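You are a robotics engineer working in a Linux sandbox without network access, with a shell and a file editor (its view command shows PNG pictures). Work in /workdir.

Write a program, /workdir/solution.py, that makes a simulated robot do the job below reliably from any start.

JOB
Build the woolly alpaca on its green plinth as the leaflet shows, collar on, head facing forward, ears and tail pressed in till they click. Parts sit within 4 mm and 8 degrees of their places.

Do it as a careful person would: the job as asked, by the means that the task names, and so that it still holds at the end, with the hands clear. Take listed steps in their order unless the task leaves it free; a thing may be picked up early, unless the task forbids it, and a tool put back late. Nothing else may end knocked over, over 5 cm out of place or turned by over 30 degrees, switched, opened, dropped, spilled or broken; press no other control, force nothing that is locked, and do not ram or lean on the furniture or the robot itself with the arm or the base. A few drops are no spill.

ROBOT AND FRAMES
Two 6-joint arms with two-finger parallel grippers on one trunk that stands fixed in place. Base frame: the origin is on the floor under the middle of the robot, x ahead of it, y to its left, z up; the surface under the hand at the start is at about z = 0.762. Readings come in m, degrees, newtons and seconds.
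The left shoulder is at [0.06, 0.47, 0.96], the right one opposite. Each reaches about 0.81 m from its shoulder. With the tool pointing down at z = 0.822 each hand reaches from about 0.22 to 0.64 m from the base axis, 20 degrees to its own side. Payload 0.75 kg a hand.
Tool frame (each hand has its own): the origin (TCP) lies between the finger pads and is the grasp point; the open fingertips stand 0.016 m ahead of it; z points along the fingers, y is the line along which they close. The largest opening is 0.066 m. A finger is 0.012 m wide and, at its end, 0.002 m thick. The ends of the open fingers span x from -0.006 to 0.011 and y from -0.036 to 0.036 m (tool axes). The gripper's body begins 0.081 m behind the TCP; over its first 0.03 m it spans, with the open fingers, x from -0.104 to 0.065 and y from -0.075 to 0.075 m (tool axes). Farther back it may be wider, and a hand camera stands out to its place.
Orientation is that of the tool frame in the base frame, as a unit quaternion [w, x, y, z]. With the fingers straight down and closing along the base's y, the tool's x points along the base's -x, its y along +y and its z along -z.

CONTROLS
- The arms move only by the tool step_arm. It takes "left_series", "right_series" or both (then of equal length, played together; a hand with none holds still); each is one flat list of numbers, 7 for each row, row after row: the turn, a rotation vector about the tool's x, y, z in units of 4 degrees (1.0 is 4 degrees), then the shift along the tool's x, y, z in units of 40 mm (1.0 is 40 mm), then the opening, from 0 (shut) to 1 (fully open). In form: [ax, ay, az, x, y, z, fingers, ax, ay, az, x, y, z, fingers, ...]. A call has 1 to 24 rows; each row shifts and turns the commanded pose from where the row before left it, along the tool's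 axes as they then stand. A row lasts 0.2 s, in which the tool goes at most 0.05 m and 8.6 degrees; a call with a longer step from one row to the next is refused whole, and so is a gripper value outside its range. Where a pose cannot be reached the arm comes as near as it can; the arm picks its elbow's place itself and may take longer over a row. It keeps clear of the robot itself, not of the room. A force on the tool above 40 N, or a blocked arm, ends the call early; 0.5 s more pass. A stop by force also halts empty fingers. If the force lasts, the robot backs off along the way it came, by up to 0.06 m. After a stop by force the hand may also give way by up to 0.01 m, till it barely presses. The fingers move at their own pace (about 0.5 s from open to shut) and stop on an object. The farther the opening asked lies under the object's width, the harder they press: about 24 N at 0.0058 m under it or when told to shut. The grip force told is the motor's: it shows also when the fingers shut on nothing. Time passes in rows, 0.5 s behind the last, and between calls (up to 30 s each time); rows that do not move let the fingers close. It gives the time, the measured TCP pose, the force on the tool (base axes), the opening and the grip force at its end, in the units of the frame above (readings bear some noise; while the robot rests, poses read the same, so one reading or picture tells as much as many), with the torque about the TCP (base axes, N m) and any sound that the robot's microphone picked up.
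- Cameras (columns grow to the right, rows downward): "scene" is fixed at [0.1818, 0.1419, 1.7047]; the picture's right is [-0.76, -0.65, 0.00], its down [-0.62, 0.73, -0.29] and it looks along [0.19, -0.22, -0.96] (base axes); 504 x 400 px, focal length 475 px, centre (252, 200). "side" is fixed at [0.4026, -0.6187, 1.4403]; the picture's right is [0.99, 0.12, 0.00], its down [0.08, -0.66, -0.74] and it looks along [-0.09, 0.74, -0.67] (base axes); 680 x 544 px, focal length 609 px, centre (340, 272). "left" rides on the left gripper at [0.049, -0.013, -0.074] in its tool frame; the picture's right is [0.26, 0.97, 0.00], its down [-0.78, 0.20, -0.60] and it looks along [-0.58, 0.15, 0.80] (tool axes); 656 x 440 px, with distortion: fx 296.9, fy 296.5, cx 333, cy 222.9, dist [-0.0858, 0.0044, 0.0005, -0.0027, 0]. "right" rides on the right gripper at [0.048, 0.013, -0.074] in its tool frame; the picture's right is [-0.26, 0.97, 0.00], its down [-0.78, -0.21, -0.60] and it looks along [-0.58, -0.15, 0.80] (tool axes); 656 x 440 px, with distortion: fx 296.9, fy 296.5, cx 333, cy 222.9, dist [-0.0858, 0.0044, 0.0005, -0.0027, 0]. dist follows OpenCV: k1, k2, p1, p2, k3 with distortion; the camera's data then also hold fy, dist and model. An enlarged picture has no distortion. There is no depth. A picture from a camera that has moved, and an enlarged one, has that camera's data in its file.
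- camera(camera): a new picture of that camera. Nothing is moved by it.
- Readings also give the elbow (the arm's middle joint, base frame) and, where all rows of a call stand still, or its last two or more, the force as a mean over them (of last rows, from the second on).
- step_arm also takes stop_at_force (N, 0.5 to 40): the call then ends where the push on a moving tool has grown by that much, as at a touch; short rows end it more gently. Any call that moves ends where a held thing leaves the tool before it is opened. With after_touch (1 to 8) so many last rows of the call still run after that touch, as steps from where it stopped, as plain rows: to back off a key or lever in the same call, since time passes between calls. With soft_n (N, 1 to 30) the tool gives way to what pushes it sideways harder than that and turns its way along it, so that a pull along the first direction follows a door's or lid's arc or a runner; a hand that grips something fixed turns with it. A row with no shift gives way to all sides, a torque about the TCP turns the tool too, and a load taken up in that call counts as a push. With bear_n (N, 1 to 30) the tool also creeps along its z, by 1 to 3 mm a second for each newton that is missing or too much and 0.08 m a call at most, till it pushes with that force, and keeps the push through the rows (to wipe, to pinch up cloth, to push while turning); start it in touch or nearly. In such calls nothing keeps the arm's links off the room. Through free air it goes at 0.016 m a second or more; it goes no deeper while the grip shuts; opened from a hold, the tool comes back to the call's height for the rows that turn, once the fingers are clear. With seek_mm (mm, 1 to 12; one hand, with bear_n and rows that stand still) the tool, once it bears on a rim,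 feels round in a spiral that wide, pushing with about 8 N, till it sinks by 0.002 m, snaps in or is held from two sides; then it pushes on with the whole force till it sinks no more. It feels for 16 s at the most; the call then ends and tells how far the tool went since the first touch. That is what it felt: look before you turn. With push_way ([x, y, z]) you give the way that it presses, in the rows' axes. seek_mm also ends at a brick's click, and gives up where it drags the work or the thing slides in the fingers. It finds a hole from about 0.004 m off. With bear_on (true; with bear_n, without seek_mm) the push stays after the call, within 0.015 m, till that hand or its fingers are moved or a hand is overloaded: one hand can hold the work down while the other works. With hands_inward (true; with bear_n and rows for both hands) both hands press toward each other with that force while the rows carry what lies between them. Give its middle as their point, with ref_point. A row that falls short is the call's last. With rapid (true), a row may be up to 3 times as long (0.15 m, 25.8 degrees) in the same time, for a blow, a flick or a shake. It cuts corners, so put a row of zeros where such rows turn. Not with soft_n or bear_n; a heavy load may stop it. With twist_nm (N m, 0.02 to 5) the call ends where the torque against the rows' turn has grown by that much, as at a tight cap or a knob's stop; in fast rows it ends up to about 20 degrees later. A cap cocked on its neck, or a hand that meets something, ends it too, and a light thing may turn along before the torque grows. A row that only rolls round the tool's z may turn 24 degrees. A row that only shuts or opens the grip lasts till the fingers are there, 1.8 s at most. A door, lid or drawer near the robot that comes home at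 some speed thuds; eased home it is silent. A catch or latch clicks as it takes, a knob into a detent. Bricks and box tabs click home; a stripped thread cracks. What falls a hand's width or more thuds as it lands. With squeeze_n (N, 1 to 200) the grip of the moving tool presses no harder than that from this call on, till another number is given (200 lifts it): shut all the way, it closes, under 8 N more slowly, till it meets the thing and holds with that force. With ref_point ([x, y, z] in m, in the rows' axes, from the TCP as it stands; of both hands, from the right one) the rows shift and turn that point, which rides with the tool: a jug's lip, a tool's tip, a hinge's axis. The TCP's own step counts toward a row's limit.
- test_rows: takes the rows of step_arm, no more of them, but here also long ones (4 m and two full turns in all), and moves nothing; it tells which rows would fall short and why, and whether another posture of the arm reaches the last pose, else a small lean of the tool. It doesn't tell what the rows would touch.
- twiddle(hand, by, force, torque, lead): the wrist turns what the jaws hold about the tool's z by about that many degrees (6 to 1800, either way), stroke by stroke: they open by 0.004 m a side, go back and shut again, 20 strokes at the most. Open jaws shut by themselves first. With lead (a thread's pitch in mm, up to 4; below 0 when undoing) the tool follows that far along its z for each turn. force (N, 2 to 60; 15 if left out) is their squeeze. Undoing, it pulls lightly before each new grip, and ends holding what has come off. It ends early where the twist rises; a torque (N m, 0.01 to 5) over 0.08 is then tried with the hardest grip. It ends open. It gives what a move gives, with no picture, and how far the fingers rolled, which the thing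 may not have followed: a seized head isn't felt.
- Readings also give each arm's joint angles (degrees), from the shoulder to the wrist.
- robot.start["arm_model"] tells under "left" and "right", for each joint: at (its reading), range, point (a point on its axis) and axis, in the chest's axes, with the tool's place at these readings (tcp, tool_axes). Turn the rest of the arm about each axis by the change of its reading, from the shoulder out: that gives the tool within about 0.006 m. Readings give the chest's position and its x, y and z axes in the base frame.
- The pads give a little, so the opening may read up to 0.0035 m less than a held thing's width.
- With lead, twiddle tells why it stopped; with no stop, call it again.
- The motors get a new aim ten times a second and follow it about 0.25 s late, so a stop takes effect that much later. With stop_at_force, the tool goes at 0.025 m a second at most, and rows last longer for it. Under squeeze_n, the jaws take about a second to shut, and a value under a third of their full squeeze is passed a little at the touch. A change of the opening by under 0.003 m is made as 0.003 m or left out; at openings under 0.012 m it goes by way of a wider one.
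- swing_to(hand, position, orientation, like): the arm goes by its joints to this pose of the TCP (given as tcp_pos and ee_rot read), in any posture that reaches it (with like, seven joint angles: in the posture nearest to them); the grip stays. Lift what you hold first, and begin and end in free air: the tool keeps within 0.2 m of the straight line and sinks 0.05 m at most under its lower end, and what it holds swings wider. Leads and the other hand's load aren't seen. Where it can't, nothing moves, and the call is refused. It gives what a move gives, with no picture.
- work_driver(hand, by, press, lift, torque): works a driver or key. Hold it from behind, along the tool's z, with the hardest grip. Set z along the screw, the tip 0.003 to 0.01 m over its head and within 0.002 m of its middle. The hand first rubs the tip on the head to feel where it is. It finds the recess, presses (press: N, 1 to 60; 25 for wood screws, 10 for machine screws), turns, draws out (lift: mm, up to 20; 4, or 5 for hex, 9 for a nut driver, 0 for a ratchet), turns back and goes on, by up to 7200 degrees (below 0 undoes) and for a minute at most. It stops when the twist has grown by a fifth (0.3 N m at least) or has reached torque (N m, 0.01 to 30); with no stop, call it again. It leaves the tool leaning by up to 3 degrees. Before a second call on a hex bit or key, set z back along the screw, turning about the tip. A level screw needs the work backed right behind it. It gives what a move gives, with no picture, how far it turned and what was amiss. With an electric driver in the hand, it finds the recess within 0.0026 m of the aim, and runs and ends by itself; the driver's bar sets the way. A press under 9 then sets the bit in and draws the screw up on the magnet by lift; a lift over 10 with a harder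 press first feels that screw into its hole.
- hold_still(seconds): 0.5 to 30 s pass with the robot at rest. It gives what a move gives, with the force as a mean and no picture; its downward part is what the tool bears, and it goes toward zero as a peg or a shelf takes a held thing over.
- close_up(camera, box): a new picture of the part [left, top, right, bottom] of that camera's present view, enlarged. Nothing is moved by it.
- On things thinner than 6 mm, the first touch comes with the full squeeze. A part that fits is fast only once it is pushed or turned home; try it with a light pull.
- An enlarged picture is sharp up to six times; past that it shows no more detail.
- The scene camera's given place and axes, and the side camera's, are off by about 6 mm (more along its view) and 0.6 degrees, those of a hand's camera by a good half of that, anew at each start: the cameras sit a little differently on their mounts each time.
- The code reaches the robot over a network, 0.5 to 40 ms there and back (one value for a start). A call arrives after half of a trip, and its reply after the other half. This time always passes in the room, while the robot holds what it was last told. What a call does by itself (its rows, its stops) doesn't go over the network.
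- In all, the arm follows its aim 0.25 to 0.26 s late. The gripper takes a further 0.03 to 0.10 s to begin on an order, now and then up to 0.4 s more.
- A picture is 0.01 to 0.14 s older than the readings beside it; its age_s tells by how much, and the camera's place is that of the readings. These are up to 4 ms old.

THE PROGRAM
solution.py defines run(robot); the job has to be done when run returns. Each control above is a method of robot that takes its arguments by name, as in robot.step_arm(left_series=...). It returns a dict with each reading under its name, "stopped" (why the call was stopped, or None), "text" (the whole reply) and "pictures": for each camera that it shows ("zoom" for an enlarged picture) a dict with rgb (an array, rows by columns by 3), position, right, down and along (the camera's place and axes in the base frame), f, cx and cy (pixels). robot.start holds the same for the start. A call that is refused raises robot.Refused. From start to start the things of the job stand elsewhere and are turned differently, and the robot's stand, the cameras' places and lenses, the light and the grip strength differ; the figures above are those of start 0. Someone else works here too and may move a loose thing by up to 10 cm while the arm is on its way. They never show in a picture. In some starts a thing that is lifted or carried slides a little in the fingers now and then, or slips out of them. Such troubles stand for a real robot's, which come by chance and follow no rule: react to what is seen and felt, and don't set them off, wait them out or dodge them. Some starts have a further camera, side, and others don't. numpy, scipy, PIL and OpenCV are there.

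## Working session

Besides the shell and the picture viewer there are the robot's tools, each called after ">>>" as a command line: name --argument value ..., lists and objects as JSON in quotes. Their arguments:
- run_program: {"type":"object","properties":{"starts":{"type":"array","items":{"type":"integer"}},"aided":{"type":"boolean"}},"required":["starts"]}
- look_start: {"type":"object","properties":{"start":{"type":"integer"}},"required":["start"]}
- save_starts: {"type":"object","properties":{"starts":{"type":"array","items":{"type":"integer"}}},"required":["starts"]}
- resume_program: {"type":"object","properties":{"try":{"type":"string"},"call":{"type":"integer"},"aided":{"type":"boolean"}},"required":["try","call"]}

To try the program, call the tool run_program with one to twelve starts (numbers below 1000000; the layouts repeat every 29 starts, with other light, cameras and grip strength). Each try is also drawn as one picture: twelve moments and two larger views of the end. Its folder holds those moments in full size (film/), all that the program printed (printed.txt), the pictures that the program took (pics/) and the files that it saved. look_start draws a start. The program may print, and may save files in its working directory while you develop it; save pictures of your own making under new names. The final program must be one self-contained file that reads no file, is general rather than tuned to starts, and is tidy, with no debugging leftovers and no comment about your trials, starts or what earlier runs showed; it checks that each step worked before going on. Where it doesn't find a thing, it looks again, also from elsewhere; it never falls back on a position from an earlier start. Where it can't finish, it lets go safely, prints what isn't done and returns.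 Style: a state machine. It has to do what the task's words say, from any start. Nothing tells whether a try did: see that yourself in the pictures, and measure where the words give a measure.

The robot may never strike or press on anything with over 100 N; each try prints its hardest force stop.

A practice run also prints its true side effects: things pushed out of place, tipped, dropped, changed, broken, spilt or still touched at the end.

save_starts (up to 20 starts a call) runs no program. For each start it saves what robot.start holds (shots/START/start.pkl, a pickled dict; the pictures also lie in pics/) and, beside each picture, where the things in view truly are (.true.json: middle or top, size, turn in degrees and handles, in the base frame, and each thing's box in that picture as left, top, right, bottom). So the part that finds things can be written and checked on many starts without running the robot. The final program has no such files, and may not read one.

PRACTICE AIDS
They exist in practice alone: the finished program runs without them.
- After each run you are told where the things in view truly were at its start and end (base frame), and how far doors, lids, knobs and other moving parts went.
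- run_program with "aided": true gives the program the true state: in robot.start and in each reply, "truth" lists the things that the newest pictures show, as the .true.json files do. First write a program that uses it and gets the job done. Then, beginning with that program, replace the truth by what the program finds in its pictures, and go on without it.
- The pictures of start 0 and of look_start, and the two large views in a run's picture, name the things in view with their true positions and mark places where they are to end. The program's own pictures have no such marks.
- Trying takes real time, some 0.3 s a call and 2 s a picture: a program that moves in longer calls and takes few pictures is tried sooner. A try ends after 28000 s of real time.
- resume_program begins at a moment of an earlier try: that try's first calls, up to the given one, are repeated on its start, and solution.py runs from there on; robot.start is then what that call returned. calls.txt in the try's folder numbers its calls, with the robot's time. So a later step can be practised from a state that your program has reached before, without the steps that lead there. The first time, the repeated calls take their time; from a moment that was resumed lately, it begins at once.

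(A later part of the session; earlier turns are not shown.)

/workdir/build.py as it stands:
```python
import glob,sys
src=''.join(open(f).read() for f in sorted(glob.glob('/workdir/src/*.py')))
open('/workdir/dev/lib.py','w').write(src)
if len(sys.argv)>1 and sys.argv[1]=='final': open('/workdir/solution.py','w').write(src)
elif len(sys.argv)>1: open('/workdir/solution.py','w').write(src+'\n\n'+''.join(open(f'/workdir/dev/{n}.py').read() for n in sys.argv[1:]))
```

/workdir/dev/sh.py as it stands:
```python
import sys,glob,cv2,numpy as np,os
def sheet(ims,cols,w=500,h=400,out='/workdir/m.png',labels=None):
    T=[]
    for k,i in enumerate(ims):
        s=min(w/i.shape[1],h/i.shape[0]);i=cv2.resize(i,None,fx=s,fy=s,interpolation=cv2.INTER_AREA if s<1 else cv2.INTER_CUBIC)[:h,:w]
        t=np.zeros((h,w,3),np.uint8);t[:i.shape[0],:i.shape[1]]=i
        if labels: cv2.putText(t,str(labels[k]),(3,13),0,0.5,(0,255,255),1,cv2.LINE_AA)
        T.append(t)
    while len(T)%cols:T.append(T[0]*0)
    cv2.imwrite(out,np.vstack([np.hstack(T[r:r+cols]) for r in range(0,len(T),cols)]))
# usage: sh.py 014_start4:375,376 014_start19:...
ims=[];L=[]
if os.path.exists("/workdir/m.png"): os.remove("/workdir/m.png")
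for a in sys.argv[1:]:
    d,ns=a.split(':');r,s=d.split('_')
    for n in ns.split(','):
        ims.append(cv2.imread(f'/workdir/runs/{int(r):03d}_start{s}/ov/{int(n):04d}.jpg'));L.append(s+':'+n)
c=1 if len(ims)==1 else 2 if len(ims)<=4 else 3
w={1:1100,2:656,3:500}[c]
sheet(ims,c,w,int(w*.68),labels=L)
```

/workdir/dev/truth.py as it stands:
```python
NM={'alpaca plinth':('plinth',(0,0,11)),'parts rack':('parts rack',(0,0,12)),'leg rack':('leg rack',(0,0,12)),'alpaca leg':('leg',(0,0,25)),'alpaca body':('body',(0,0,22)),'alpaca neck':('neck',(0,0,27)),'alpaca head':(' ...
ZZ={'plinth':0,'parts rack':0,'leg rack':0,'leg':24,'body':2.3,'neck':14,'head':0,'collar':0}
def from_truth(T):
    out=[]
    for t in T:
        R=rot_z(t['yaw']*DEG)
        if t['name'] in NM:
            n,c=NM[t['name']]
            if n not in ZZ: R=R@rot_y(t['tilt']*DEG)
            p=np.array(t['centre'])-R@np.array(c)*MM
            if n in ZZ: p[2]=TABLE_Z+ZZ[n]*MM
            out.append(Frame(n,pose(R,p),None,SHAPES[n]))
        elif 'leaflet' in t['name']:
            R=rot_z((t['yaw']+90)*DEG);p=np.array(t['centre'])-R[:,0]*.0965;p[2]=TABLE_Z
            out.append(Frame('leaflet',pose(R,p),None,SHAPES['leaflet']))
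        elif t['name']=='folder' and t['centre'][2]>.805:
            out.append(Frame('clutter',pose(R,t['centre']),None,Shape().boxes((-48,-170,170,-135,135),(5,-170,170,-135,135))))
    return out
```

```bash
cd /workdir && cat src/b_vision.py
```

```text
# ----------------------------------------------------------------------------------------------
# Fitting shapes to pictures
# ----------------------------------------------------------------------------------------------

Samples = namedtuple("Samples", "points tangents cues tolerances")
SHAPE_ERROR = spread(0.12, 0.2)


def project(lens, T, points):
    """Pixels and depths of points (base frame) for a camera at T."""
    local = (np.reshape(points, (-1, 3)) - T[:3, 3]) @ T[:3, :3]
    flat = local[:, :2] / np.maximum(local[:, 2:], 1e-3)
    if "dist" in lens:
        k1, k2, p1, p2 = lens["dist"][:4]
        x, y = flat.T
        r2 = np.minimum(x * x + y * y, 3.0)
        gain = 1 + k1 * r2 + k2 * r2 * r2
        flat = np.c_[x * gain + 2 * p1 * x * y + p2 * (r2 + 2 * x * x),
                     y * gain + 2 * p2 * x * y + p1 * (r2 + 2 * y * y)]
    return flat * (lens["f"], lens.get("fy", lens["f"])) + (lens["cx"] - 0.5, lens["cy"] - 0.5), local[:, 2]


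def edge_field(colours):
    """For each pixel, how much of an edge it is (0 to 200), and in which of 16 directions."""
    dx, dy = (cv2.Sobel(colours, cv2.CV_32F, *order, scale=0.125) for order in ((1, 0), (0, 1)))
    xx, xy, yy, total = (cv2.transform(v, np.ones((1, 3), np.float32)) for v in (dx * dx, dx * dy, dy * dy, colours))
    size, angle = cv2.cartToPolar(xx - yy, 2 * xy)
    size, level = np.sqrt(size), cv2.blur(total, (7, 7)) / 1.73 + 40
    strength = np.clip(((size - 0.6 * cv2.blur(size, (9, 9))) / level - 0.003) / 0.012, 0, 1)
    return np.array([strength * 200, angle * (8 / math.pi) % 16], np.uint8)


class Shot:
    """One picture, with the frame of the camera that took it."""

    def __init__(self, picture, camera):
        self.camera, self.rgb = camera, np.ascontiguousarray(picture["rgb"])
        self.lens, self.focal = {k: v for k, v in picture.items() if k != "rgb"}, picture["f"]
        self.size = np.array(self.rgb.shape[1::-1])
        self.smooth = cv2.GaussianBlur(self.rgb.astype(np.float32), (0, 0), 0.9)

    def project(self, points):
        return project(self.lens, self.camera.world, points)

    def shows(self, points, margin=3):
        pixels, depth = self.project(points)
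        return (depth > 0.02) & (pixels > margin).all(1) & (pixels < self.size - 1 - margin).all(1)

    def colours(self, pixels):
        grid = np.asarray(pixels, np.float32)
        return cv2.remap(self.smooth, grid, None, cv2.INTER_LINEAR, borderMode=cv2.BORDER_REPLICATE)

    @cached_property
    def edge_maps(self):
        """At half size, how plainly an edge runs in each of eight directions."""
        strength, sector = np.concatenate([edge_field(self.smooth[max(top - 8, 0):top + 208])[:, 8 * (top > 0):][:, :200]
                                           for top in range(0, self.size[1], 200)], axis=1)
        maps = []
        for k in range(8):
            gain = np.zeros(256, np.uint8)
            gain[(2 * k + np.arange(-2, 2)) % 16] = 170, 255, 255, 170
            found = cv2.dilate(cv2.multiply(strength, cv2.LUT(sector, gain), scale=1 / 255), np.ones((3, 3)))
            maps.append(cv2.GaussianBlur(cv2.resize(found, None, fx=0.5, fy=0.5, interpolation=cv2.INTER_AREA),
                                         (0, 0), 0.7))
        clutter = (np.sum(maps, axis=0, dtype=np.uint16) // 12).astype(np.uint8)
        return np.array([cv2.subtract(found, clutter) for found in maps])

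    @cached_property
    def tint_maps(self):
        """At half size, where the picture is white, wooden, green and red. The wood tells the colour cast."""
        logs = np.log(cv2.resize(self.smooth, None, fx=0.5, fy=0.5, interpolation=cv2.INTER_AREA) + 4)
        level, red, blue = logs[..., 1], logs[..., 0] - logs[..., 1], logs[..., 2] - logs[..., 1]
        wood = (red > 0.06) & (red < 0.45) & (blue - red < -0.35)
        if wood.mean() > 0.05:
            red, blue = red + 0.21 - np.median(red[wood]), blue - 0.33 - np.median(blue[wood])
        bright = level > (np.median(level[wood]) if wood.any() else 4.8) - 0.25
        return 200 * np.array([(np.abs(red) < 0.25) & (blue - red > -0.25) & bright,
                               (red > 0.05) & (red < 0.5) & (blue - red < -0.38),
                               (red < -0.2) & (blue < -0.15), red > 0.6], np.uint8)

    def on_level(self, pixels, z):
        """The points at height z that an undistorted picture shows at the pixels."""
        C = self.camera.world
        flat = (np.reshape(pixels, (-1, 2)) + 0.5 - (self.lens["cx"], self.lens["cy"])) / self.focal
        rays = np.c_[flat, np.ones(len(flat))] @ C[:3, :3].T
        return C[:3, 3] + rays * ((z - C[2, 3]) / np.minimum(rays[:, 2:], -0.05))

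    def normals(self, points, tangents):
        """Pixels of edge points, their depths, and the edges' normals in the picture."""
        pixels, depth = self.project(points)
        along = self.project(points + 1e-4 * tangents)[0] - pixels
        along /= np.maximum(np.linalg.norm(along, axis=1, keepdims=True), 1e-12)
        return pixels, depth, np.c_[-along[:, 1], along[:, 0]]


def edge_samples(shot, thing, solids, spacing=5.0, most=220, margin=3):
    """Points on the thing's edges that the shot should show, in the thing's own frame.

    Vague edges get fewer. The tangents run so that the normal in the picture points out of the outline."""
    T, eye = thing.world, shot.camera.world[:3, 3]
    edges = thing.shape.edges
    to_eye = apply(inverse(T), eye) - edges[:, :3]
    to_eye /= np.linalg.norm(to_eye, axis=1, keepdims=True)
    first, second = (np.einsum("ij,ij->i", to_eye, edges[:, k:k + 3]) for k in (6, 9))
    rim = (first > 0) != (second > 0)
    seen = rim | ((edges[:, 12] > 0) & (np.minimum(first, second) > 0.12))
    edges, flip = edges[seen], (rim & (first > 0))[seen]
    span = edges[:, 3:6] - edges[:, :3]
    depth = max(norm(eye - T[:3, 3]), 0.04)
    lengths = np.linalg.norm(np.cross(span, to_eye[seen]), axis=1) * shot.focal / depth
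    lengths *= np.minimum(0.45 * MM / edges[:, 14], 1)
    ends = np.cumsum(lengths)
    if not len(ends):
        return Samples(np.zeros((0, 3)), np.zeros((0, 3)), np.zeros(0, int), np.zeros(0))
    step = max(min(spacing, 1.1 * MM * shot.focal / depth), ends[-1] / (2 * most))
    marks = np.arange(step / 2, ends[-1], step)
    k = np.searchsorted(ends, marks)
    points = edges[k, 3:6] - span[k] * ((ends[k] - marks) / lengths[k])[:, None]
    tangents = span[k] / np.linalg.norm(span[k], axis=1, keepdims=True) * np.where(flip[k], -1, 1)[:, None]
    keep = np.nonzero(shot.shows(apply(T, points), margin))[0]
    sunken = (edges[k[keep], 12] == 2) * np.sign(edges[k[keep], 8])
    lifted = apply(T, points[keep] + np.outer(sunken, UP) * 1.2 * MM)
    keep = keep[~solids.hide(lifted, eye)]
    if len(keep) > most:
        keep = keep[np.linspace(0, len(keep) - 1, most).astype(int)]
    return Samples(points[keep], tangents[keep], edges[k[keep], 13].astype(int), edges[k[keep], 14])


def edge_candidates(shot, pixels, normals, cues, reach, keep=4):
    """The strongest edges across each sample: their offsets in pixels and their merits (0 to 1)."""
    steps = np.arange(-reach - 2, reach + 3, dtype=np.float32)
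    line = pixels[:, None] + steps[None, :, None] * normals[:, None]
    along = 1.3 * np.c_[normals[:, 1], -normals[:, 0]][:, None]
    before, middle, after = (shot.colours(line + k * along) for k in (-1, 0, 1))
    colour = (before + middle + after) / 3
    slope = (colour[:, 2:] - colour[:, :-2]) / 2
    colour = colour[:, 1:-1]
    level = np.sqrt((colour * colour).sum(2))
    size = np.sqrt((slope * slope).sum(2))
    aslant = np.sqrt(((after - before)[:, 1:-1] ** 2).sum(2)) / 2.6
    brighter = (slope * colour).sum(2) / (level + 1e-3)
    hue = np.sqrt(np.maximum(size * size - brighter * brighter, 0))
    strength = np.choose(cues[:, None], [np.hypot(size, 2 * hue), 5 * hue, brighter]) * (aslant < 0.6 * size)
    strength = (strength / (level + 40))[:, 1:-1]
    low, peak, high = size[:, :-2], size[:, 1:-1], size[:, 2:]
    merit = np.where((peak > low) & (peak >= high), np.clip((strength - 0.008) / 0.04, 0, None), 0)
    offsets = steps[2:-2] + 0.5 * (low - high) / np.minimum(low - 2 * peak + high, -1e-6)
    best = np.argsort(-merit, axis=1)[:, :keep]
    merit = np.take_along_axis(merit, best, 1)
    return np.take_along_axis(offsets, best, 1), merit / (0.5 + merit)


def direction_bins(normals):
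    return np.round(np.arctan2(normals[:, 1], normals[:, 0]) * (8 / math.pi)).astype(int) % 8


def slide(maps, layers, pixels, low, high):
    """The mean of maps[layer] at the pixels (half size), for each shift from low to high."""
    height, width = maps.shape[1:]
    total = np.zeros((high[1] - low[1] + 1, high[0] - low[0] + 1), np.uint16)
    for layer, (x, y) in zip(layers, (np.round(pixels / 2 - 0.25).astype(int) + low).tolist()):
        x0, y0, x1, y1 = max(x, 0), max(y, 0), min(x + total.shape[1], width), min(y + total.shape[0], height)
        if x0 < x1 and y0 < y1:
            total[y0 - y:y1 - y, x0 - x:x1 - x] += maps[layer, y0:y1, x0:x1]
    return total.astype(np.float32) / (200 * max(len(pixels), 1))


class Match:
    """The samples of one thing in one shot, with the edges found near them."""

    def __init__(self, shot, thing, solids):
        self.shot, self.thing = shot, thing
        self.samples = edge_samples(shot, thing, solids)
        self.count = len(self.samples.points)
        T = thing.world
        self.pixels, depth, self.normals = shot.normals(apply(T, self.samples.points),
                                                        self.samples.tangents @ T[:3, :3].T)
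        self.sigma = np.hypot(0.4, self.samples.tolerances * shot.focal / np.maximum(depth, 0.02))
        self.offsets = self.merits = None
        self.agree, self.blur = 0.0, 0.5

    def search(self, reach):
        self.offsets, self.merits = edge_candidates(self.shot, self.pixels, self.normals, self.samples.cues, reach)

    def jacobian(self):
        """How far each sample has moved across its edge, and how it moves with a twist of the thing."""
        T, C = self.thing.world, self.shot.camera.world
        points = apply(T, self.samples.points)
        pixels, depth = self.shot.project(points)
        across = self.normals @ C[:3, :2].T
        slant = np.einsum("ij,ij->i", across, points - C[:3, 3]) / depth
        gradient = (across - slant[:, None] * C[:3, 2]) * (self.shot.focal / depth)[:, None]
        moved = np.einsum("ij,ij->i", pixels - self.pixels, self.normals)
        return moved, np.hstack([gradient, np.cross(points - T[:3, 3], gradient)])

    def pull(self):
        """Information and gradient for a twist of the thing; each sample is drawn to the edges near it."""
        moved, jacobian = self.jacobian()
        gaps = self.offsets - moved[:, None]
        draw = self.merits * np.exp(-0.5 * (gaps / np.hypot(1.5 * self.sigma, self.blur)[:, None]) ** 2)
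        total = draw.sum(1)
        self.agree = float(np.mean(np.minimum(total / 0.3, 1)))
        weights = min(0.3, 14 / self.count) / (total + 0.08) / (self.sigma ** 2 + 0.25 * self.blur ** 2)
        information = jacobian.T @ (jacobian * (weights * total)[:, None])
        soften = np.linalg.inv(np.eye(6) + information @ SHAPE_ERROR)
        return soften @ information, soften @ (jacobian.T @ (weights * (draw * gaps).sum(1)))


class Belief:
    """The joint uncertainty of all frames whose place is estimated."""

    def __init__(self):
        self.slots, self.covariance = {}, np.zeros((0, 0))

    def restart(self, frame, covariance):
        if frame not in self.slots:
            self.slots[frame] = np.arange(6) + len(self.covariance)
            self.covariance = np.pad(self.covariance, (0, 6))
        self.fade(frame, 0.0, covariance)

    def fade(self, frame, keep, covariance):
        """Keeps that share of the frame's error, and adds a new one."""
        slot = self.slots[frame]
        self.covariance[slot] *= keep
        self.covariance[:, slot] *= keep
        self.covariance[np.ix_(slot, slot)] += covariance

    def loosen(self, frame, covariance):
        self.fade(frame, 1.0, covariance)


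class Fit:
    """Moves things and cameras, as far as the belief lets them, till the things' edges lie on the shots'.

    It ends by keep(), which the belief learns from, or by undo()."""

    def __init__(self, belief, shots, things, blockers, only=None):
        self.belief, self.shots, self.things, self.blockers = belief, shots, things, blockers
        chains = [f for leaf in things + [s.camera for s in shots] for f in leaf.chain()]
        self.frames = only or [f for f in dict.fromkeys(chains) if f in belief.slots]
        self.states = [f.state() for f in self.frames]
        self.slots = np.concatenate([belief.slots[f] for f in self.frames])
        self.prior = belief.covariance[np.ix_(self.slots, self.slots)]
        self.change = np.zeros(len(self.slots))
        self.information, self.drive = np.zeros_like(self.prior), np.zeros_like(self.change)
        self.matches = []

    def jump(self, change):
        self.change = change
        for k, (frame, state) in enumerate(zip(self.frames, self.states)):
            frame.displace(state, change[6 * k:6 * k + 6])

    def resume(self):
        """Goes on from wherever the frames have been put meanwhile."""
        self.change = np.concatenate([f.change_from(state) for f, state in zip(self.frames, self.states)])
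        return self

    def sample(self):
        solids = Solids(self.blockers)
        self.matches = [m for m in (Match(s, t, solids) for s in self.shots for t in self.things) if m.count >= 5]
        for match in self.matches:
            moved, moving, origin = match.thing.chain(), match.shot.camera.chain(), match.thing.world[:3, 3]
            signs = [(f in moved) - (f in moving) for f in self.frames]
            match.lever = np.hstack([sign * f.lever(origin) if sign else np.zeros((6, 6))
                                     for f, sign in zip(self.frames, signs)])

    def step(self, gain=1.0):
        self.information = np.zeros_like(self.prior)
        gradient = np.zeros_like(self.change)
        for match in self.matches:
            information, pull = match.pull()
            self.information += gain * match.lever.T @ information @ match.lever
            gradient += gain * match.lever.T @ pull
        self.drive = np.linalg.solve(np.eye(len(gradient)) + self.information @ self.prior,
                                     gradient + self.information @ self.change)
        self.jump(self.prior @ self.drive)

    def doubt(self, match):
        """How far, in pixels, the match's edges may be from where the belief had them."""
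        jacobian = match.jacobian()[1]
        return math.sqrt(np.mean(np.sum(jacobian @ (match.lever @ self.prior @ match.lever.T) * jacobian, axis=1)))

    def lock_on(self, span):
        """Takes up the common shift in the first shot, up to span pixels, that suits the things best."""
        self.sample()
        self.matches = [m for m in self.matches if m.shot is self.shots[0]]
        if not self.matches:
            return self
        pixels, normals = np.vstack([m.pixels for m in self.matches]), np.vstack([m.normals for m in self.matches])
        some, half = slice(None, None, 1 + len(pixels) // 300), int(span / 2) + 1
        score = slide(self.shots[0].edge_maps, direction_bins(normals[some]), pixels[some], (-half,) * 2, (half,) * 2)
        steps = np.arange(-half, half + 1) / half
        shift = 2.0 * (np.array(cv2.minMaxLoc(score * (1 - 0.15 * np.add.outer(steps ** 2, steps ** 2)))[3]) - half)
        for match in self.matches:
            match.offsets, match.merits, match.blur = (match.normals @ shift)[:, None], np.ones((match.count, 1)), 1e3
        self.step(1e5)
        return self

    def run(self, widest=9.0):
        """Draws in from blurs of at most widest pixels."""
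        self.sample()
        blurs = {(m.shot, m.thing): min(max(self.doubt(m), 1.5), widest) for m in self.matches}
        while True:
            last = max(blurs.values(), default=0) <= 2.0
            for match in self.matches:
                match.blur = blurs.get((match.shot, match.thing), 1.5)
                match.search(int(2 * match.blur + 2))
            for _ in range(4 if last else 3):
                self.step()
                for match in self.matches:
                    match.blur = max(0.68 * match.blur, 0.5)
            if last:
                return self
            blurs = {key: max(0.36 * blur, 1.5) for key, blur in blurs.items()}
            self.sample()

    def seen(self, thing=None):
        return sum(m.count for m in self.matches if thing in (None, m.thing))

    def agreement(self, thing=None):
        return sum(m.agree * m.count for m in self.matches if thing in (None, m.thing)) / (self.seen(thing) + 3)

    def strain(self):
        """The squared distance from the belief, in standard deviations."""
        return float(self.change @ self.drive)

    def undo(self):
        self.jump(np.zeros_like(self.change))

    def keep(self):
        belief = self.belief
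        shared = belief.covariance[:, self.slots]
        change = shared @ self.drive
        for frame, slot in belief.slots.items():
            if frame not in self.frames:
                frame.displace(frame.state(), change[slot])
        gain = np.linalg.solve(np.eye(len(self.slots)) + self.information @ self.prior, self.information)
        covariance = belief.covariance - shared @ gain @ shared.T
        belief.covariance = (covariance + covariance.T) / 2
```

```bash
cd /workdir && python3 dev/sh.py 19_15:467 19_18:511 19_23:492 2>&1 | tail -5; awk -F'[][]' '$2>=455 && $2<=500' runs/019_start15/trace.txt | cut -c1-220 | head -60
```

```text
[455]   n 0.01 [ 0.1  0.1 -2.2] -> [ 0.1  0.7  0.4  0.  -0.5 -0.2] F [ 2. -7.  1.] h 6.7
[456]   n 0.01 [ 0.1  0.7 -4. ] -> [-0.   0.7 -1.5  0.1 -0.4 -0.3] F [ 2. -6.  0.] h 4.2
[457]   n 0.01 [-0.   0.7 -4. ] -> [-0.   0.5 -1.   0.2 -0.4 -0.3] F [ 2. -6.  1.] h 1.3
[458]   n 0.01 [-0.   0.5 -2.3] -> [ 0.8  1.2 -0.6  0.2 -0.4  0.1] F [-1. -0.  3.] h -0.4
[458] == RELEASE
[459] grip 44.00 44.60
[460]   n 0 [0. 0. 7.] -> [-0.4  0.8 -1.   0.1  0.1 -0.1] F [ 0. -1. -2.]
[461]   n 0 [-0.4  0.8  6. ] -> [-0.2 -0.1 -3.3  0.4  0.4 -0.1] F [ 1. -1. -2.]
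[462] == CHECK
[464] study [463, 464] *plinth=0.87 *head=0.91 [ 0.   0.1  0.1  0.  -0.  -0. ] [-1.1 -0.1 -0.4  0.3 -0.5  0.4] 0.2s
[464] RESULT head True [ 1.1  0.1 -0.4] 0.64 click False misses 0
[464] == CHOOSE
[464] PLAN ear right to ear [-5. 10. 32.] tilt 75 open 26 w 12 3.7s
[464] == REACH
[466] travel right [ 44.  28. 102.  20.  51.  75.] err [-0.1 -0.  -0.   0.3  0.  -0.7] 0.4s
[467] study [467] *ear=0.52 [ 0.5 -0.1  0.  -0.   0.  -1.4] 0.2s
[467] == SURVEY
[482] study [482] *plinth=0.94 *leg rack=0.76 *parts rack=0.83 *ear=0.61 [ 0.   0.4  0.   0.  -0.  -0. ] [-0.5 -0.9  0.   0.   0.  -2.9] 0.6s
[482] socket ear False
[482] locate ear 3 0.51 False [ 321. -132.  768.] tilt 90
[483] travel left [ 83.  29.  92. -48.  36.  82.] err [ 0.1  0.  -0.1  0.2  0.   0.1] 0.5s
[484] study [484]  0.0s
[484] socket ear False
[484] locate ear 3 0.64 True [ 640. -177.  768.] tilt 90
[484] == CHOOSE
[484] PLAN ear right to ear [-5. 10. 32.] tilt 60 open 34 w 12 3.6s
[484] == REACH
[485] travel right [ 24.  48.  63.  12.  39. 157.] err [ 0.1  0.1 -0.1  0.1  0.2 -0.2] 0.1s
[486] study [486] *ear=0.17 [  4.  -12.1   0.    0.1  -0.1  -4.2] 0.2s
[486] == SURVEY
```

View /workdir/m.png

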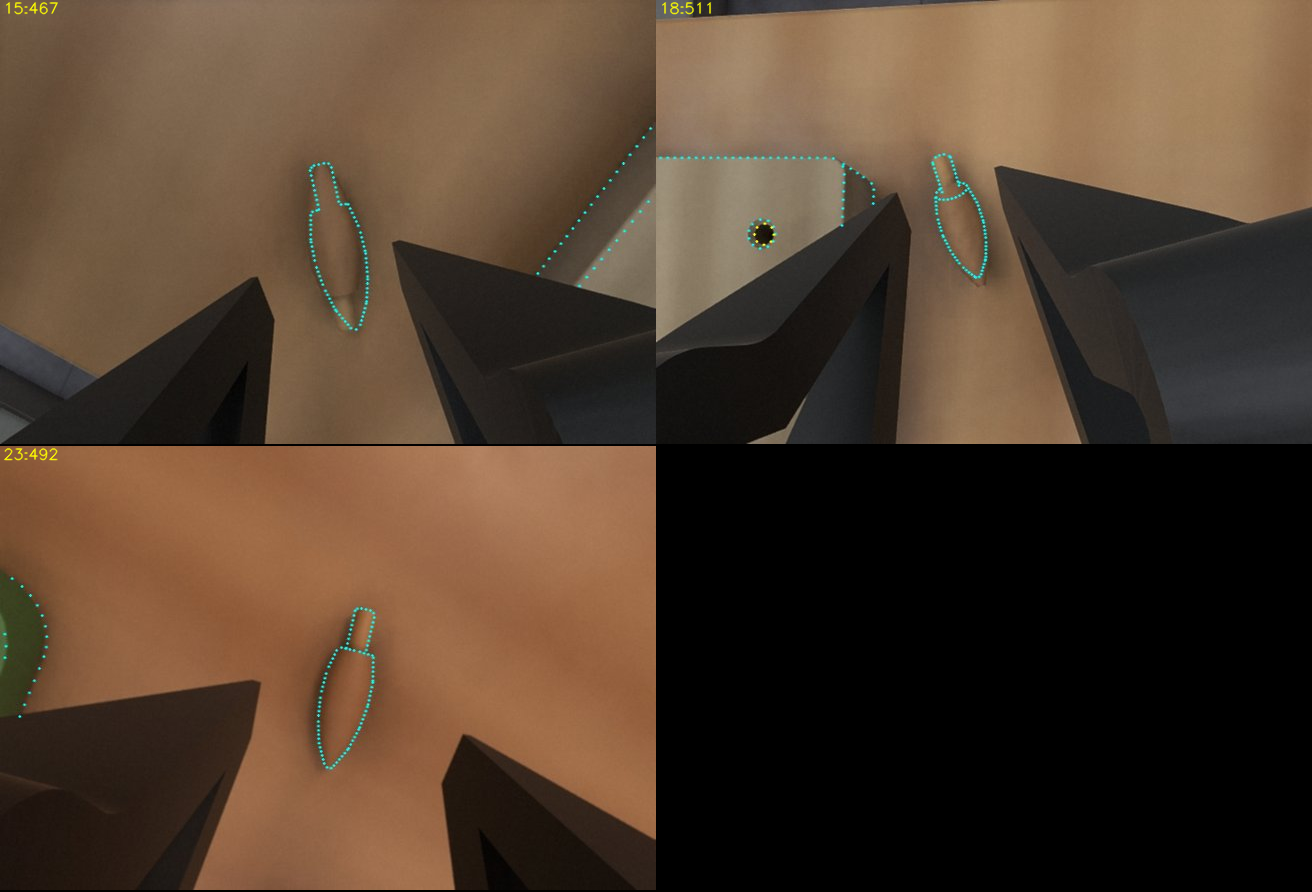

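```bash
cd /workdir && cat dev/sh.py dev/rs.py; ls runs/019_start15/pics | sed -n 1,400p | grep -E "^46[0-9]" ; awk -F'[][]' '$2>=484 && $2<=540' runs/019_start15/trace.txt | grep -v "  n " | cut -c1-200 | head -60
```

```text
import sys,glob,cv2,numpy as np,os
def sheet(ims,cols,w=500,h=400,out='/workdir/m.png',labels=None):
    T=[]
    for k,i in enumerate(ims):
        s=min(w/i.shape[1],h/i.shape[0]);i=cv2.resize(i,None,fx=s,fy=s,interpolation=cv2.INTER_AREA if s<1 else cv2.INTER_CUBIC)[:h,:w]
        t=np.zeros((h,w,3),np.uint8);t[:i.shape[0],:i.shape[1]]=i
        if labels: cv2.putText(t,str(labels[k]),(3,13),0,0.5,(0,255,255),1,cv2.LINE_AA)
        T.append(t)
    while len(T)%cols:T.append(T[0]*0)
    cv2.imwrite(out,np.vstack([np.hstack(T[r:r+cols]) for r in range(0,len(T),cols)]))
# usage: sh.py 014_start4:375,376 014_start19:...
ims=[];L=[]
if os.path.exists("/workdir/m.png"): os.remove("/workdir/m.png")
for a in sys.argv[1:]:
    d,ns=a.split(':');r,s=d.split('_')
    for n in ns.split(','):
        ims.append(cv2.imread(f'/workdir/runs/{int(r):03d}_start{s}/ov/{int(n):04d}.jpg'));L.append(s+':'+n)
c=1 if len(ims)==1 else 2 if len(ims)<=4 else 3
w={1:1100,2:656,3:500}[c]
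sheet(ims,c,w,int(w*.68),labels=L)
exec(open('/workdir/dev/meas.py').read());exec(open('/workdir/dev/truth.py').read());import time
U=np.repeat([MM,DEG],3)
class R0:
    Refused=Exception
    def __init__(s,n): s.start=pickle.load(open(f'/workdir/shots/{n%29}/start.pkl','rb'))
def restore(run,start,n):
    d=pickle.load(open(f'/workdir/runs/{run:03d}_start{start}/ov/{n:04d}.pkl','rb'));job=Job(R0(start));w=job.place
    F={}
    for i,t in zip(d['kit'],w.kit): F[i]=t
    for a,arm in zip(d['arms'],w.arms):
        for k in ('tool','camera','linkage','shoulder'): F[a[k]]=getattr(arm,k)
    F[d['overhead']]=w.overhead
    w.belief.slots={};w.belief.covariance=d['cov'].copy()
    for i,(name,par,local,reading,errors,slot) in enumerate(d['frames']):
        if i not in F: continue
        f=F[i];f.local=local;f.parent=F.get(par) if par is not None else None
        if reading is not None: f.reading,f.errors=reading,errors
        if slot is not None: w.belief.slots[f]=slot
    for a,arm in zip(d['arms'],w.arms):
        arm.set_angles(arm.angles);arm.width=arm.opening=a['width'];arm.held=F.get(a['held'])
        for finger,side in zip(arm.fingers,(1,1,-1,-1)): finger.local=pose(p=(0,side*arm.width/2,0))
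    w.lost={F[i] for i in d['lost']};w.calibrated=set(w.arms)
    for c in d['clutter']:
        s=Shape();s.pieces.append(convex_piece(c.reshape(-1,3)));w.clutter.append(Frame('clutter',shape=s))
    shots=[Shot(dict(l,rgb=cv2.imdecode(j,1)[:,:,::-1]),F[c]) for l,c,j in d['shots']]
    for t in w.kit:
        if t.parent is not None and t.parent.name not in('tool','leg rack'):
            name,base,holes=[s for s in STEPS if s[0]==t.name][0]
            job.seated[t]=min(seats_on(name,t.parent,holes),key=lambda s:norm((s.local-t.local).ravel()*np.tile([1,1,1,100],4)))
    job.truth=d['truth']
    return job,w,shots,[F[i] for i in d['targets']]
def ov(w,shot,sc=1,crop=False): return overlay(shot,[t for t in w.things if len(t.shape.edges)],w.blockers(),sc,crop)
def snaps(run,start): return [int(f[-8:-4]) for f in sorted(glob.glob(f'/workdir/runs/{run:03d}_start{start}/ov/*.pkl'))]
460_zoom.json
460_zoom.png
463_zoom.json
463_zoom.png
[484] study [484]  0.0s
[484] socket ear False
[484] locate ear 3 0.64 True [ 640. -177.  768.] tilt 90
[484] == CHOOSE
[484] PLAN ear right to ear [-5. 10. 32.] tilt 60 open 34 w 12 3.6s
[484] == REACH
[485] travel right [ 24.  48.  63.  12.  39. 157.] err [ 0.1  0.1 -0.1  0.1  0.2 -0.2] 0.1s
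[486] study [486] *ear=0.17 [  4.  -12.1   0.    0.1  -0.1  -4.2] 0.2s
[486] == SURVEY
[501] study [501] *plinth=0.95 *leg rack=0.81 *parts rack=0.84 *ear=0.61 [ 0.   0.1  0.   0.  -0.  -0. ] [-0.1  0.1  0.  -0.   0.   0. ] 1.2s
[501] socket ear False
[501] locate ear 3 0.52 False [ 643. -189.  768.] tilt 90
[502] travel right [24. 28. 82.  7. 51. -9.] err [ 0.2 -0.1  0.4  0.1 -0.1  0.2] 0.0s
[503] study [503]  0.0s
[503] socket ear False
[503] locate ear 3 0.49 False [ 643. -189.  768.] tilt 90
[504] travel right [31. 32. 74.  7. 54. -8.] err [-0.   0.2 -0.3  0.1  0.2  0.1] 0.0s
[505] study [505]  0.0s
[505] socket ear False
[505] locate ear 3 0.39 False [ 643. -189.  768.] tilt 90
[506] travel right [17. 42. 52.  5. 87. -5.] err [-0.1 -0.1  0.2 -0.  -0.1  0. ] 0.0s
[507] study [507]  0.0s
[507] socket ear False
[507] locate ear 3 0.57 False [ 643. -189.  768.] tilt 90
[508] travel left [ 29.  19. 103.  46.  48. -87.] err [ 0.2 -0.2  0.3  0.1  0.1  0. ] 0.0s
[509] study [509]  0.0s
[509] socket ear False
[509] locate ear 3 0.48 False [ 643. -189.  768.] tilt 90
[510] travel right [28. 37. 61.  5. 82. -5.] err [ 0.  -0.1  0.2  0.  -0.  -0.3] 0.0s
[511] study [511]  0.0s
[511] socket ear False
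[511] locate ear 3 0.52 False [ 643. -189.  768.] tilt 90
[512] travel left [ 21.  32.  69.   0.  82. -36.] err [-0.   0.2 -0.2  0.  -0.   0. ] 0.0s
[513] study [513]  0.0s
[513] socket ear False
[513] locate ear 3 0.39 False [ 643. -189.  768.] tilt 90
[514] travel left [ 74.  31.  71. -22.  71.  89.] err [ 0.2 -0.4  0.6  0.1 -0.2  0.2] 0.4s
[515] study [515] leg rack=0.39 0.1s
[515] socket ear False
[515] locate ear 3 0.64 True [ 317. -128.  768.] tilt 90
[515] == CHOOSE
[515] PLAN ear right to ear [-5. 10. 32.] tilt 75 open 34 w 12 4.0s
[515] == REACH
[517] travel right [ 60.  31.  96. -16.  59. -59.] err [ 0.2 -0.   0.1 -0.1 -0.2  0.3] 0.3s
[518] study [518] *ear=0.81 [-0.5 -0.  -0.   0.2  0.1  2.8] 0.0s
[520] settle True 2 [ -0.2  -0.6 -20.4] -> [ 0.3  0.1  0.7  0.4 -0.2  0.1]
[521] study [521] *ear=0.87 [0.  0.  0.  0.  0.  0.2] 0.0s
[522] settle True 1 [-0.1 -0.2 -5.1] -> [ 0.4  0.3  0.1  0.1 -0.1  0.3]
[523] settle True 1 [ 0.4  0.3 -5.9] -> [ 0.5  0.9 -1.6  0.  -0.1 -0. ]
[523] == TAKE
[524] grip 0.00 10.40
[527] study [527] parts rack=0.53 *ear=0.89 [ 0.3 -0.4  1.1 -0.2 -0.   0.4] 0.0s
[527] == CARRY
[528] travel left [ 72.  -7. 108. -32.  39.  48.] err [ 0.4 -0.1 -0.2  0.1  0.5  0.4] 0.0s
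[529] travel right [ 55.  10. 118. -19. -25.  14.] err [-0.1  0.1  0.1  0.7 -0.3 -0.8] 0.3s
[529] == ALIGN
[531] study [530, 531] *ear=0.93 [ 0.  0.  0. -0. -0.  0.] [ 0.1  0.8  0.2  0.1 -0.1 -0. ] 0.1s
[532] settle True 1 [-1.9  1.5 -7.1] -> [ 0.7 -1.  -0.6 -0.4  0.3 -0.3]
[534] study [533, 534] *ear=0.93 [ 0.  0.  0. -0. -0. -0.] [ 0.2  0.3  0.3  0.1 -0.  -0. ] 0.0s
[536] settle True 2 [-0.1 -0.5 -4.1] -> [-0.3  0.5 -0.4 -0.3 -0.6 -0.1]
```

```bash
cd /workdir && cat dev/tools.py; cat dev/s.sh; cat dev/ed.py
```

```text
import pickle,time,os,copyreg,json,traceback,resource
np.set_printoptions(precision=2,suppress=True,linewidth=200)
U=np.repeat([MM,DEG],3)
class Log:
    def __init__(s,robot): s.r=robot;s.start=robot.start;s.Refused=robot.Refused;s.n=0;s.L=[];s.f=open('trace.txt','w');s.clock=0;s.truth=[]
    def __getattr__(s,n):
        def f(**k):
            try: r=getattr(s.r,n)(**k)
            except s.Refused as e: note('REFUSED',n,e);raise
            s.n+=1;s.clock=r.get('clock',s.clock)
            for p in r.get('pictures',{}).values(): p['call']=s.n
            s.L.append((n,k,{a:b for a,b in r.items() if a not in('pictures','text')}))
            if r.get('heard') or r.get('stopped'): note('REPLY',r.get('heard'),r.get('stopped'))
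            s.truth=r.get('truth',[]) or s.truth
            return r
        return f
LOG=None
def note(*a):
    print('[%d]'%LOG.n,*[('%.2f'%x if isinstance(x,float) else x) for x in a],file=LOG.f,flush=True)
def draw(shot,things,blockers):
    im=shot.rgb[:,:,::-1].copy();S=Solids(blockers)
    for t in things:
        if not len(t.shape.edges): continue
        s=edge_samples(shot,t,S,6,150)
        if not len(s.points): continue
        for a,c in zip(shot.project(apply(t.world,s.points))[0],s.cues): cv2.circle(im,tuple(int(x*16) for x in a),12,[(255,255,0),(255,0,255),(0,255,255)][c],-1,cv2.LINE_AA,4)
    return im
def snapshot(w,shots,targets):
    frames=list(dict.fromkeys([f for t in w.kit+w.blockers()+list(w.belief.slots) for f in t.chain()]));ix={f:i for i,f in enumerate(frames)}
    return dict(frames=[(f.name,ix.get(f.parent),f.local,getattr(f,'reading',None),getattr(f,'errors',None),w.belief.slots.get(f)) for f in frames],cov=w.belief.covariance.copy(),
      shots=[(s.lens,ix[s.camera],cv2.imencode('.jpg',s.rgb[:,:,::-1],[1,97,cv2.IMWRITE_JPEG_SAMPLING_FACTOR,cv2.IMWRITE_JPEG_SAMPLING_FACTOR_444])[1]) for s in shots],targets=[ix[t] for t in targets],kit=[ix[t] for t in w.kit],lost=[ix[t] for t in w.lost],
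      clutter=[t.shape.pieces[0].facets for t in w.clutter],arms=[dict(tool=ix[a.tool],camera=ix[a.camera],linkage=ix[a.linkage],shoulder=ix[a.shoulder],width=a.width,held=ix.get(a.held)) for a in w.arms],overhead=ix[w.overhead],truth=LOG.truth)
def hook(cls,name):
    def deco(f):
        g=getattr(cls,name);setattr(cls,name,lambda *a,**k: f(g,*a,**k))
    return deco
@hook(Workplace,'study')
def _(g,self,shots,targets=()):
    os.makedirs('ov',exist_ok=True);n=shots[0].lens['call'];f='ov/%04d.pkl'%n
    if not os.path.exists(f): pickle.dump(snapshot(self,shots,targets),open(f,'wb'))
    before={t:t.world for t in targets};t0=time.process_time();sc=g(self,shots,targets)
    note('study',[s.lens['call'] for s in shots],' '.join('%s%s=%.2f'%('*'*(t in targets),t.name,v) for t,v in sc.items() if t in targets or v<.55),*[(twist_between(before[t],t.world)/U).round(1) for t in targets[-2:]],'%.1fs'%(time.process_time()-t0))
    for s in shots: cv2.imwrite('ov/%04d.jpg'%s.lens['call'],draw(s,self.things,self.blockers()),[1,85])
    return sc
@hook(Workplace,'locate')
def _(g,self,shot,thing,rests,least):
    r=g(self,shot,thing,rests,least);note('locate',thing.name,len(rests),float(r),thing not in self.lost,(apply(thing.world,hub(thing))/MM).round(),'tilt %.0f'%(angle_between(thing.world[:3,2],UP)/DEG));return r
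@hook(Workplace,'lock_on')
def _(g,self,arm,shot,things):
    os.makedirs('ov',exist_ok=True);n=shot.lens['call'];pickle.dump(snapshot(self,[shot],[]),open('ov/%04d.pkl'%n,'wb'))
    r=g(self,arm,shot,things);note('lock',r,np.degrees(arm.linkage.errors).round(1));return r
@hook(Workplace,'locate_in_socket')
def _(g,self,shot,part): g(self,shot,part);note('socket',part.name,part not in self.lost)
@hook(Arm,'settle')
def _(g,self,goal,point,tolerance,*a,**k):
    n=LOG.n;m=self.miss(goal,point);r=g(self,goal,point,tolerance,*a,**k);note('settle',r,LOG.n-n,(m/U).round(1)[:3],'->',(self.miss(goal,point)/U).round(1));return r
@hook(Arm,'nudge')
def _(g,self,goal,point,push=None):
    m=self.miss(goal,point);b=self.angles;c=self.drive.command;tr=self.drive.trim;g(self,goal,point,push);NUD.append((LOG.n,self.hand,push,b,c,tr,STEP[0],self.angles,self.force))
    note('  n',push,(m/U).round(1)[:3],'->',(self.miss(goal,point)/U).round(1),'F',self.force.round(),*(['h %.1f'%(JOB.height()/MM)] if JOB.holding else []))
NUD=[];STEP=[0]
@hook(Drive,'best_step')
def _(g,*a): STEP[0]=g(*a);return STEP[0]
@hook(Arm,'grip')
def _(g,self,o): g(self,o);note('grip',o/MM,self.width/MM)
@hook(Workplace,'travel')
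def _(g,self,arm,goal):
    t=time.process_time();g(self,arm,goal);note('travel',arm.hand,np.degrees(goal).round(),'err',np.degrees(arm.angles-goal).round(1),'%.1fs'%(time.process_time()-t))
for _s in State:
    if _s is not State.DONE:
        @hook(Job,_s.name.lower())
        def _(g,self,_s=_s):
            global JOB
            JOB=self;t=time.process_time();note('==',_s.name)
            try: r=g(self)
            except Halted as e: note('HALTED',e);raise
            if r is State.REACH: note('PLAN',self.part.name,self.arm.hand,'to',self.setting.seat.name,(self.setting.seat.local[:3,3]/MM).round(),'tilt %.0f open %.0f w %.0f'%(math.copysign(math.acos(-self.grasp.hold.pose[2,2])/DEG,-self.grasp.hold.pose[2,0]),self.grasp.opening/MM,self.grasp.hold.width),'%.1fs'%(time.process_time()-t))
            if _s is State.CHECK and self.setting.seat.base is not TABLE: o,a=offset_from(self.setting.seat,self.part);note('RESULT',self.part.name,self.part in self.seated,(o/MM).round(1),a/DEG,'click',self.arm.clicked,'misses',self.misses)
            return r
def run(robot):
    global LOG
    LOG=Log(robot);t=time.time()
    try: Job(LOG).run()
    except Exception: note('CRASH',traceback.format_exc());raise
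    finally: pickle.dump(NUD,open('nud.pkl','wb'));pickle.dump(LOG.L,open('log.pkl','wb'));note('END wall',time.time()-t,'cpu',time.process_time(),'clock',LOG.clock,'MB',resource.getrusage(0).ru_maxrss//1000)
#!/bin/bash
# summary of a run:  s.sh 015 [pattern]
for d in $(ls -d /workdir/runs/$1_start* | sort -V); do python3 - $d <<'P'
import sys,re
d=sys.argv[1];o=[]
for l in open(d+'/trace.txt'):
    m=re.match(r'\[(\d+)\] (.*)',l)
    if not m: o.append(l.strip()[:150]);continue
    n,t=m.groups();w=t.split()
    if w[0]=='PLAN': o.append('|%s %s%s%s'%(n,w[1],w[2][0].upper(),'>T' if w[4]=='table' else ''))
    elif w[0]=='RESULT': o.append(('ok' if w[2]=='True' else 'BAD')+('' if w[-1]=='0' else 'm'+w[-1]))
    elif w[0]=='==' and w[1] in('SURVEY','RECOVER','GIVE_UP','INSPECT') and n!='0': o.append(w[1][:4]+n)
    elif w[0] in('HALTED','REFUSED','CRASH'): o.append(t[:70])
    elif w[0]=='REPLY': o.append(w[1] if w[2]=='None' else t[:80])
    elif w[0] in('locate','lock') and 'False' in t and 'no-'+w[1] not in o[-4:]: o.append('no-'+w[1])
    elif w[0]=='END': o.append('END%s w%d c%d'%(n,float(w[2]),float(w[4])))
print(d.split('/')[-1],' '.join(o))
P
cat $d/printed.txt | head -3
done
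def sub(f,a,b,n=1):
    f='/workdir/'+f;s=open(f).read();assert s.count(a)>=1,(f,a);open(f,'w').write(s.replace(a,b) if n==0 else s.replace(a,b,n))
def between(f,a,b,new):
    f='/workdir/'+f;s=open(f).read();i=s.index(a);j=s.index(b,i) if b else len(s);open(f,'w').write(s[:i]+new+s[j:])
A,B,C,D,E,F,G,H=['src/'+n+'.py' for n in 'a_geometry b_vision c_parts d_arm e_plan f_search g_senses h_job'.split()]
```

```bash
cd /workdir && python3 build.py && cat dev/meas.py | head -30; cat dev/truth.py | head -40; grep -h -E "study \[[0-9]+\] .*\*ear=0\.[0-6]" runs/01[5-9]_start*/trace.txt | grep -v plinth | wc -l;  grep -E "study \[[0-9]+\] .*\*ear=0\.[0-6]" runs/01[5-9]_start*/trace.txt | grep -v plinth | cut -c6-140
```

```text
import sys,pickle,glob;sys.path+=["/workdir","/workdir/dev"]
exec(compile(''.join(open(f).read() for f in sorted(glob.glob('/workdir/src/*.py'))),'/workdir/dev/lib.py','exec'))
np.set_printoptions(precision=2,suppress=True,linewidth=200)
def camT(p):
    R=np.array([p['right'],p['down'],p['along']]).T;U,_,V=np.linalg.svd(R);return pose(U@V,p['position'])
def load(run): return pickle.load(open(glob.glob(f'/workdir/runs/{run}*/log.pkl')[0],'rb'))
def overlay(shot,things,blockers,sc=2,crop=True,matches=None):
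    im=cv2.resize(shot.rgb[:,:,::-1],None,fx=sc,fy=sc,interpolation=cv2.INTER_CUBIC).copy();U=[]
    for t in things:
        s=edge_samples(shot,t,Solids(blockers),3,600)
        if not len(s.points): continue
        u,_,n=shot.normals(apply(t.world,s.points),s.tangents@t.world[:3,:3].T);u=(u+.5)*sc-.5;U.append(u)
        for a,b,c in zip(u,n,s.cues):
            cv2.circle(im,tuple(int(x*16) for x in a),10,[(255,255,0),(255,0,255),(0,255,255)][c],-1,cv2.LINE_AA,4)
    if crop and U:
        U=np.vstack(U);lo=np.maximum(U.min(0)-25,0).astype(int);hi=(U.max(0)+25).astype(int);im=im[lo[1]:hi[1],lo[0]:hi[0]]
    return im
def sheet(ims,cols,w=500,h=400,out='/workdir/m.png',labels=None):
    T=[]
    for k,i in enumerate(ims):
        s=min(w/i.shape[1],h/i.shape[0]);i=cv2.resize(i,None,fx=s,fy=s,interpolation=cv2.INTER_AREA if s<1 else cv2.INTER_CUBIC)[:h,:w]
        t=np.zeros((h,w,3),np.uint8);t[:i.shape[0],:i.shape[1]]=i
        if labels: cv2.putText(t,str(labels[k]),(3,13),0,0.45,(0,255,255),1,cv2.LINE_AA)
        T.append(t)
    while len(T)%cols:T.append(T[0]*0)
    cv2.imwrite(out,np.vstack([np.hstack(T[r:r+cols]) for r in range(0,len(T),cols)]))
import os,json
if os.path.exists('/workdir/m.png'): os.remove('/workdir/m.png')
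def loadpic(run,k):
    f=glob.glob(f'/workdir/runs/{run}*/pics/{k:03d}_*.png')[0];p={a:np.array(b) if isinstance(b,list) else b for a,b in json.load(open(f[:-3]+'json')).items()};p['rgb']=cv2.imread(f)[:,:,::-1];return p
NM={'alpaca plinth':('plinth',(0,0,11)),'parts rack':('parts rack',(0,0,12)),'leg rack':('leg rack',(0,0,12)),'alpaca leg':('leg',(0,0,25)),'alpaca body':('body',(0,0,22)),'alpaca neck':('neck',(0,0,27)),'alpaca head':('head',(10,0,16)),'beaded collar':('collar',(0,0,5.5)),'alpaca ear':('ear',(0,0,10)),'pompom tail':('tail',(0,0,8))}
ZZ={'plinth':0,'parts rack':0,'leg rack':0,'leg':24,'body':2.3,'neck':14,'head':0,'collar':0}
def from_truth(T):
    out=[]
    for t in T:
        R=rot_z(t['yaw']*DEG)
        if t['name'] in NM:
            n,c=NM[t['name']]
            if n not in ZZ: R=R@rot_y(t['tilt']*DEG)
            p=np.array(t['centre'])-R@np.array(c)*MM
            if n in ZZ: p[2]=TABLE_Z+ZZ[n]*MM
            out.append(Frame(n,pose(R,p),None,SHAPES[n]))
        elif 'leaflet' in t['name']:
            R=rot_z((t['yaw']+90)*DEG);p=np.array(t['centre'])-R[:,0]*.0965;p[2]=TABLE_Z
            out.append(Frame('leaflet',pose(R,p),None,SHAPES['leaflet']))
        elif t['name']=='folder' and t['centre'][2]>.805:
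            out.append(Frame('clutter',pose(R,t['centre']),None,Shape().boxes((-48,-170,170,-135,135),(5,-170,170,-135,135))))
    return out
37
016_start0/trace.txt:[527] study [527] *ear=0.65 [-0.3 -0.1  0.3  0.1  2.1 -1.4] 0.3s
016_start7/trace.txt:[473] study [473] *ear=0.68 [  0.5   2.7   3.   15.7 -23.3  13.6] 0.3s
016_start7/trace.txt:[483] study [483] *ear=0.55 [-0.4  0.3 -0.3 -0.7  1.4  1.5] 0.2s
016_start9/trace.txt:[468] study [468] *ear=0.64 [ 0.   0.4 -0.3  0.3 -1.2  0. ] 0.3s
017_start2/trace.txt:[45] study [45] *ear=0.00 [0. 0. 0. 0. 0. 0.] 0.2s
017_start2/trace.txt:[504] study [504] *ear=0.69 [-0.3 -0.3  0.   0.   0.   0.4] 0.2s
017_start2/trace.txt:[510] study [510] *ear=0.66 [ 0.   0.1  0.  -0.  -0.   0.1] 0.2s
017_start20/trace.txt:[42] study [42] *ear=0.67 [ 0.5 -1.  -0.   0.   0.  -0.6] 0.3s
017_start20/trace.txt:[45] study [45] *ear=0.33 [ 8.7  9.4  0.   0.   0.  24.3] 0.5s
017_start21/trace.txt:[581] study [581] *ear=0.16 [ 0.1  0.   0.  -0.  -0.   0. ] 0.3s
017_start26/trace.txt:[468] study [468] *ear=0.68 [ 0.4 -1.1  0.  -0.   0.   2.1] 0.2s
017_start6/trace.txt:[472] study [472] *ear=0.67 [-3.2  0.4  0.   0.   0.   5.6] 0.3s
017_start6/trace.txt:[505] study [505] *ear=0.68 [-0.3 -0.   0.  -0.   0.  -0.8] 0.3s
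018_start12/trace.txt:[471] study [471] *ear=0.69 [ 0.6 -0.6  0.   0.   0.   0. ] 0.4s
018_start12/trace.txt:[698] study [698] *ear=0.59 [-0.9 -0.6 -1.   4.7 -1.6 -2.1] 0.2s
018_start12/trace.txt:[714] study [714] *ear=0.69 [10.6 -0.2  0.  -0.1 -0.  12.5] 0.1s
018_start13/trace.txt:[442] study [442] *ear=0.11 [ 2.3 12.9  0.   0.  -0.  10.9] 0.2s
018_start13/trace.txt:[460] study [460] *ear=0.69 [-0.5 -0.3 -0.   0.  -0.1  2.8] 0.2s
018_start14/trace.txt:[540] study [540] *ear=0.69 [  0.1  -0.4  -0.9 -41.8  -2.6   6.1] 0.2s
018_start14/trace.txt:[576] study [576] *ear=0.69 [ 0.2 -0.2  0.  -0.  -0.   0. ] 0.3s
018_start20/trace.txt:[42] study [42] *ear=0.66 [ 0.9 -0.7 -0.   0.   0.   2.4] 0.4s
018_start20/trace.txt:[492] study [492] *ear=0.15 [ 5.  -9.5  0.  -0.  -0.   8.6] 0.2s
018_start20/trace.txt:[511] study [511] parts rack=0.53 *ear=0.68 [-0.6  0.9 -0.  -0.1  0.1 -0.6] 0.1s
018_start21/trace.txt:[474] study [474] *ear=0.64 [-0.5 -0.   0.   0.  -0.   0.6] 0.2s
018_start26/trace.txt:[525] study [525] *ear=0.67 [ 1.1 -0.8  0.  -0.   0.   0.7] 0.3s
018_start26/trace.txt:[553] study [553] *ear=0.69 [-0.1  0.4  0.  -0.   0.   0.2] 0.2s
019_start13/trace.txt:[46] study [46] *ear=0.58 [ 1.1  0.1  0.  -0.   0.  -0.9] 0.3s
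019_start13/trace.txt:[472] study [472] *ear=0.61 [ 0.8  0.7  0.   0.  -0.  -1. ] 0.2s
019_start15/trace.txt:[467] study [467] *ear=0.52 [ 0.5 -0.1  0.  -0.   0.  -1.4] 0.2s
019_start15/trace.txt:[486] study [486] *ear=0.17 [  4.  -12.1   0.    0.1  -0.1  -4.2] 0.2s
019_start18/trace.txt:[511] study [511] *ear=0.50 [-0.4  0.8 -0.3 -1.   0.3  0.7] 0.3s
019_start18/trace.txt:[530] study [530] *ear=0.59 [-0.2 -0.1  1.1 -2.  -0.6 -2.7] 0.3s
019_start20/trace.txt:[42] study [42] *ear=0.68 [ 1.1 -0.5 -0.   0.   0.   1.6] 0.4s
019_start20/trace.txt:[44] study [44] *ear=0.68 [ 1.6  0.3  0.  -0.   0.  -0.2] 0.3s
019_start23/trace.txt:[492] study [492] *ear=0.56 [-0.  -0.2  0.   0.   0.   0.4] 0.2s
019_start23/trace.txt:[512] study [512] *ear=0.62 [-0.1  0.7  0.  -0.1  0.1  0.8] 0.1s
019_start23/trace.txt:[569] study [569] parts rack=0.22 *ear=0.59 leg=0.40 [-3.3  2.   0.  -0.  -0.   4.9] 0.3s
```

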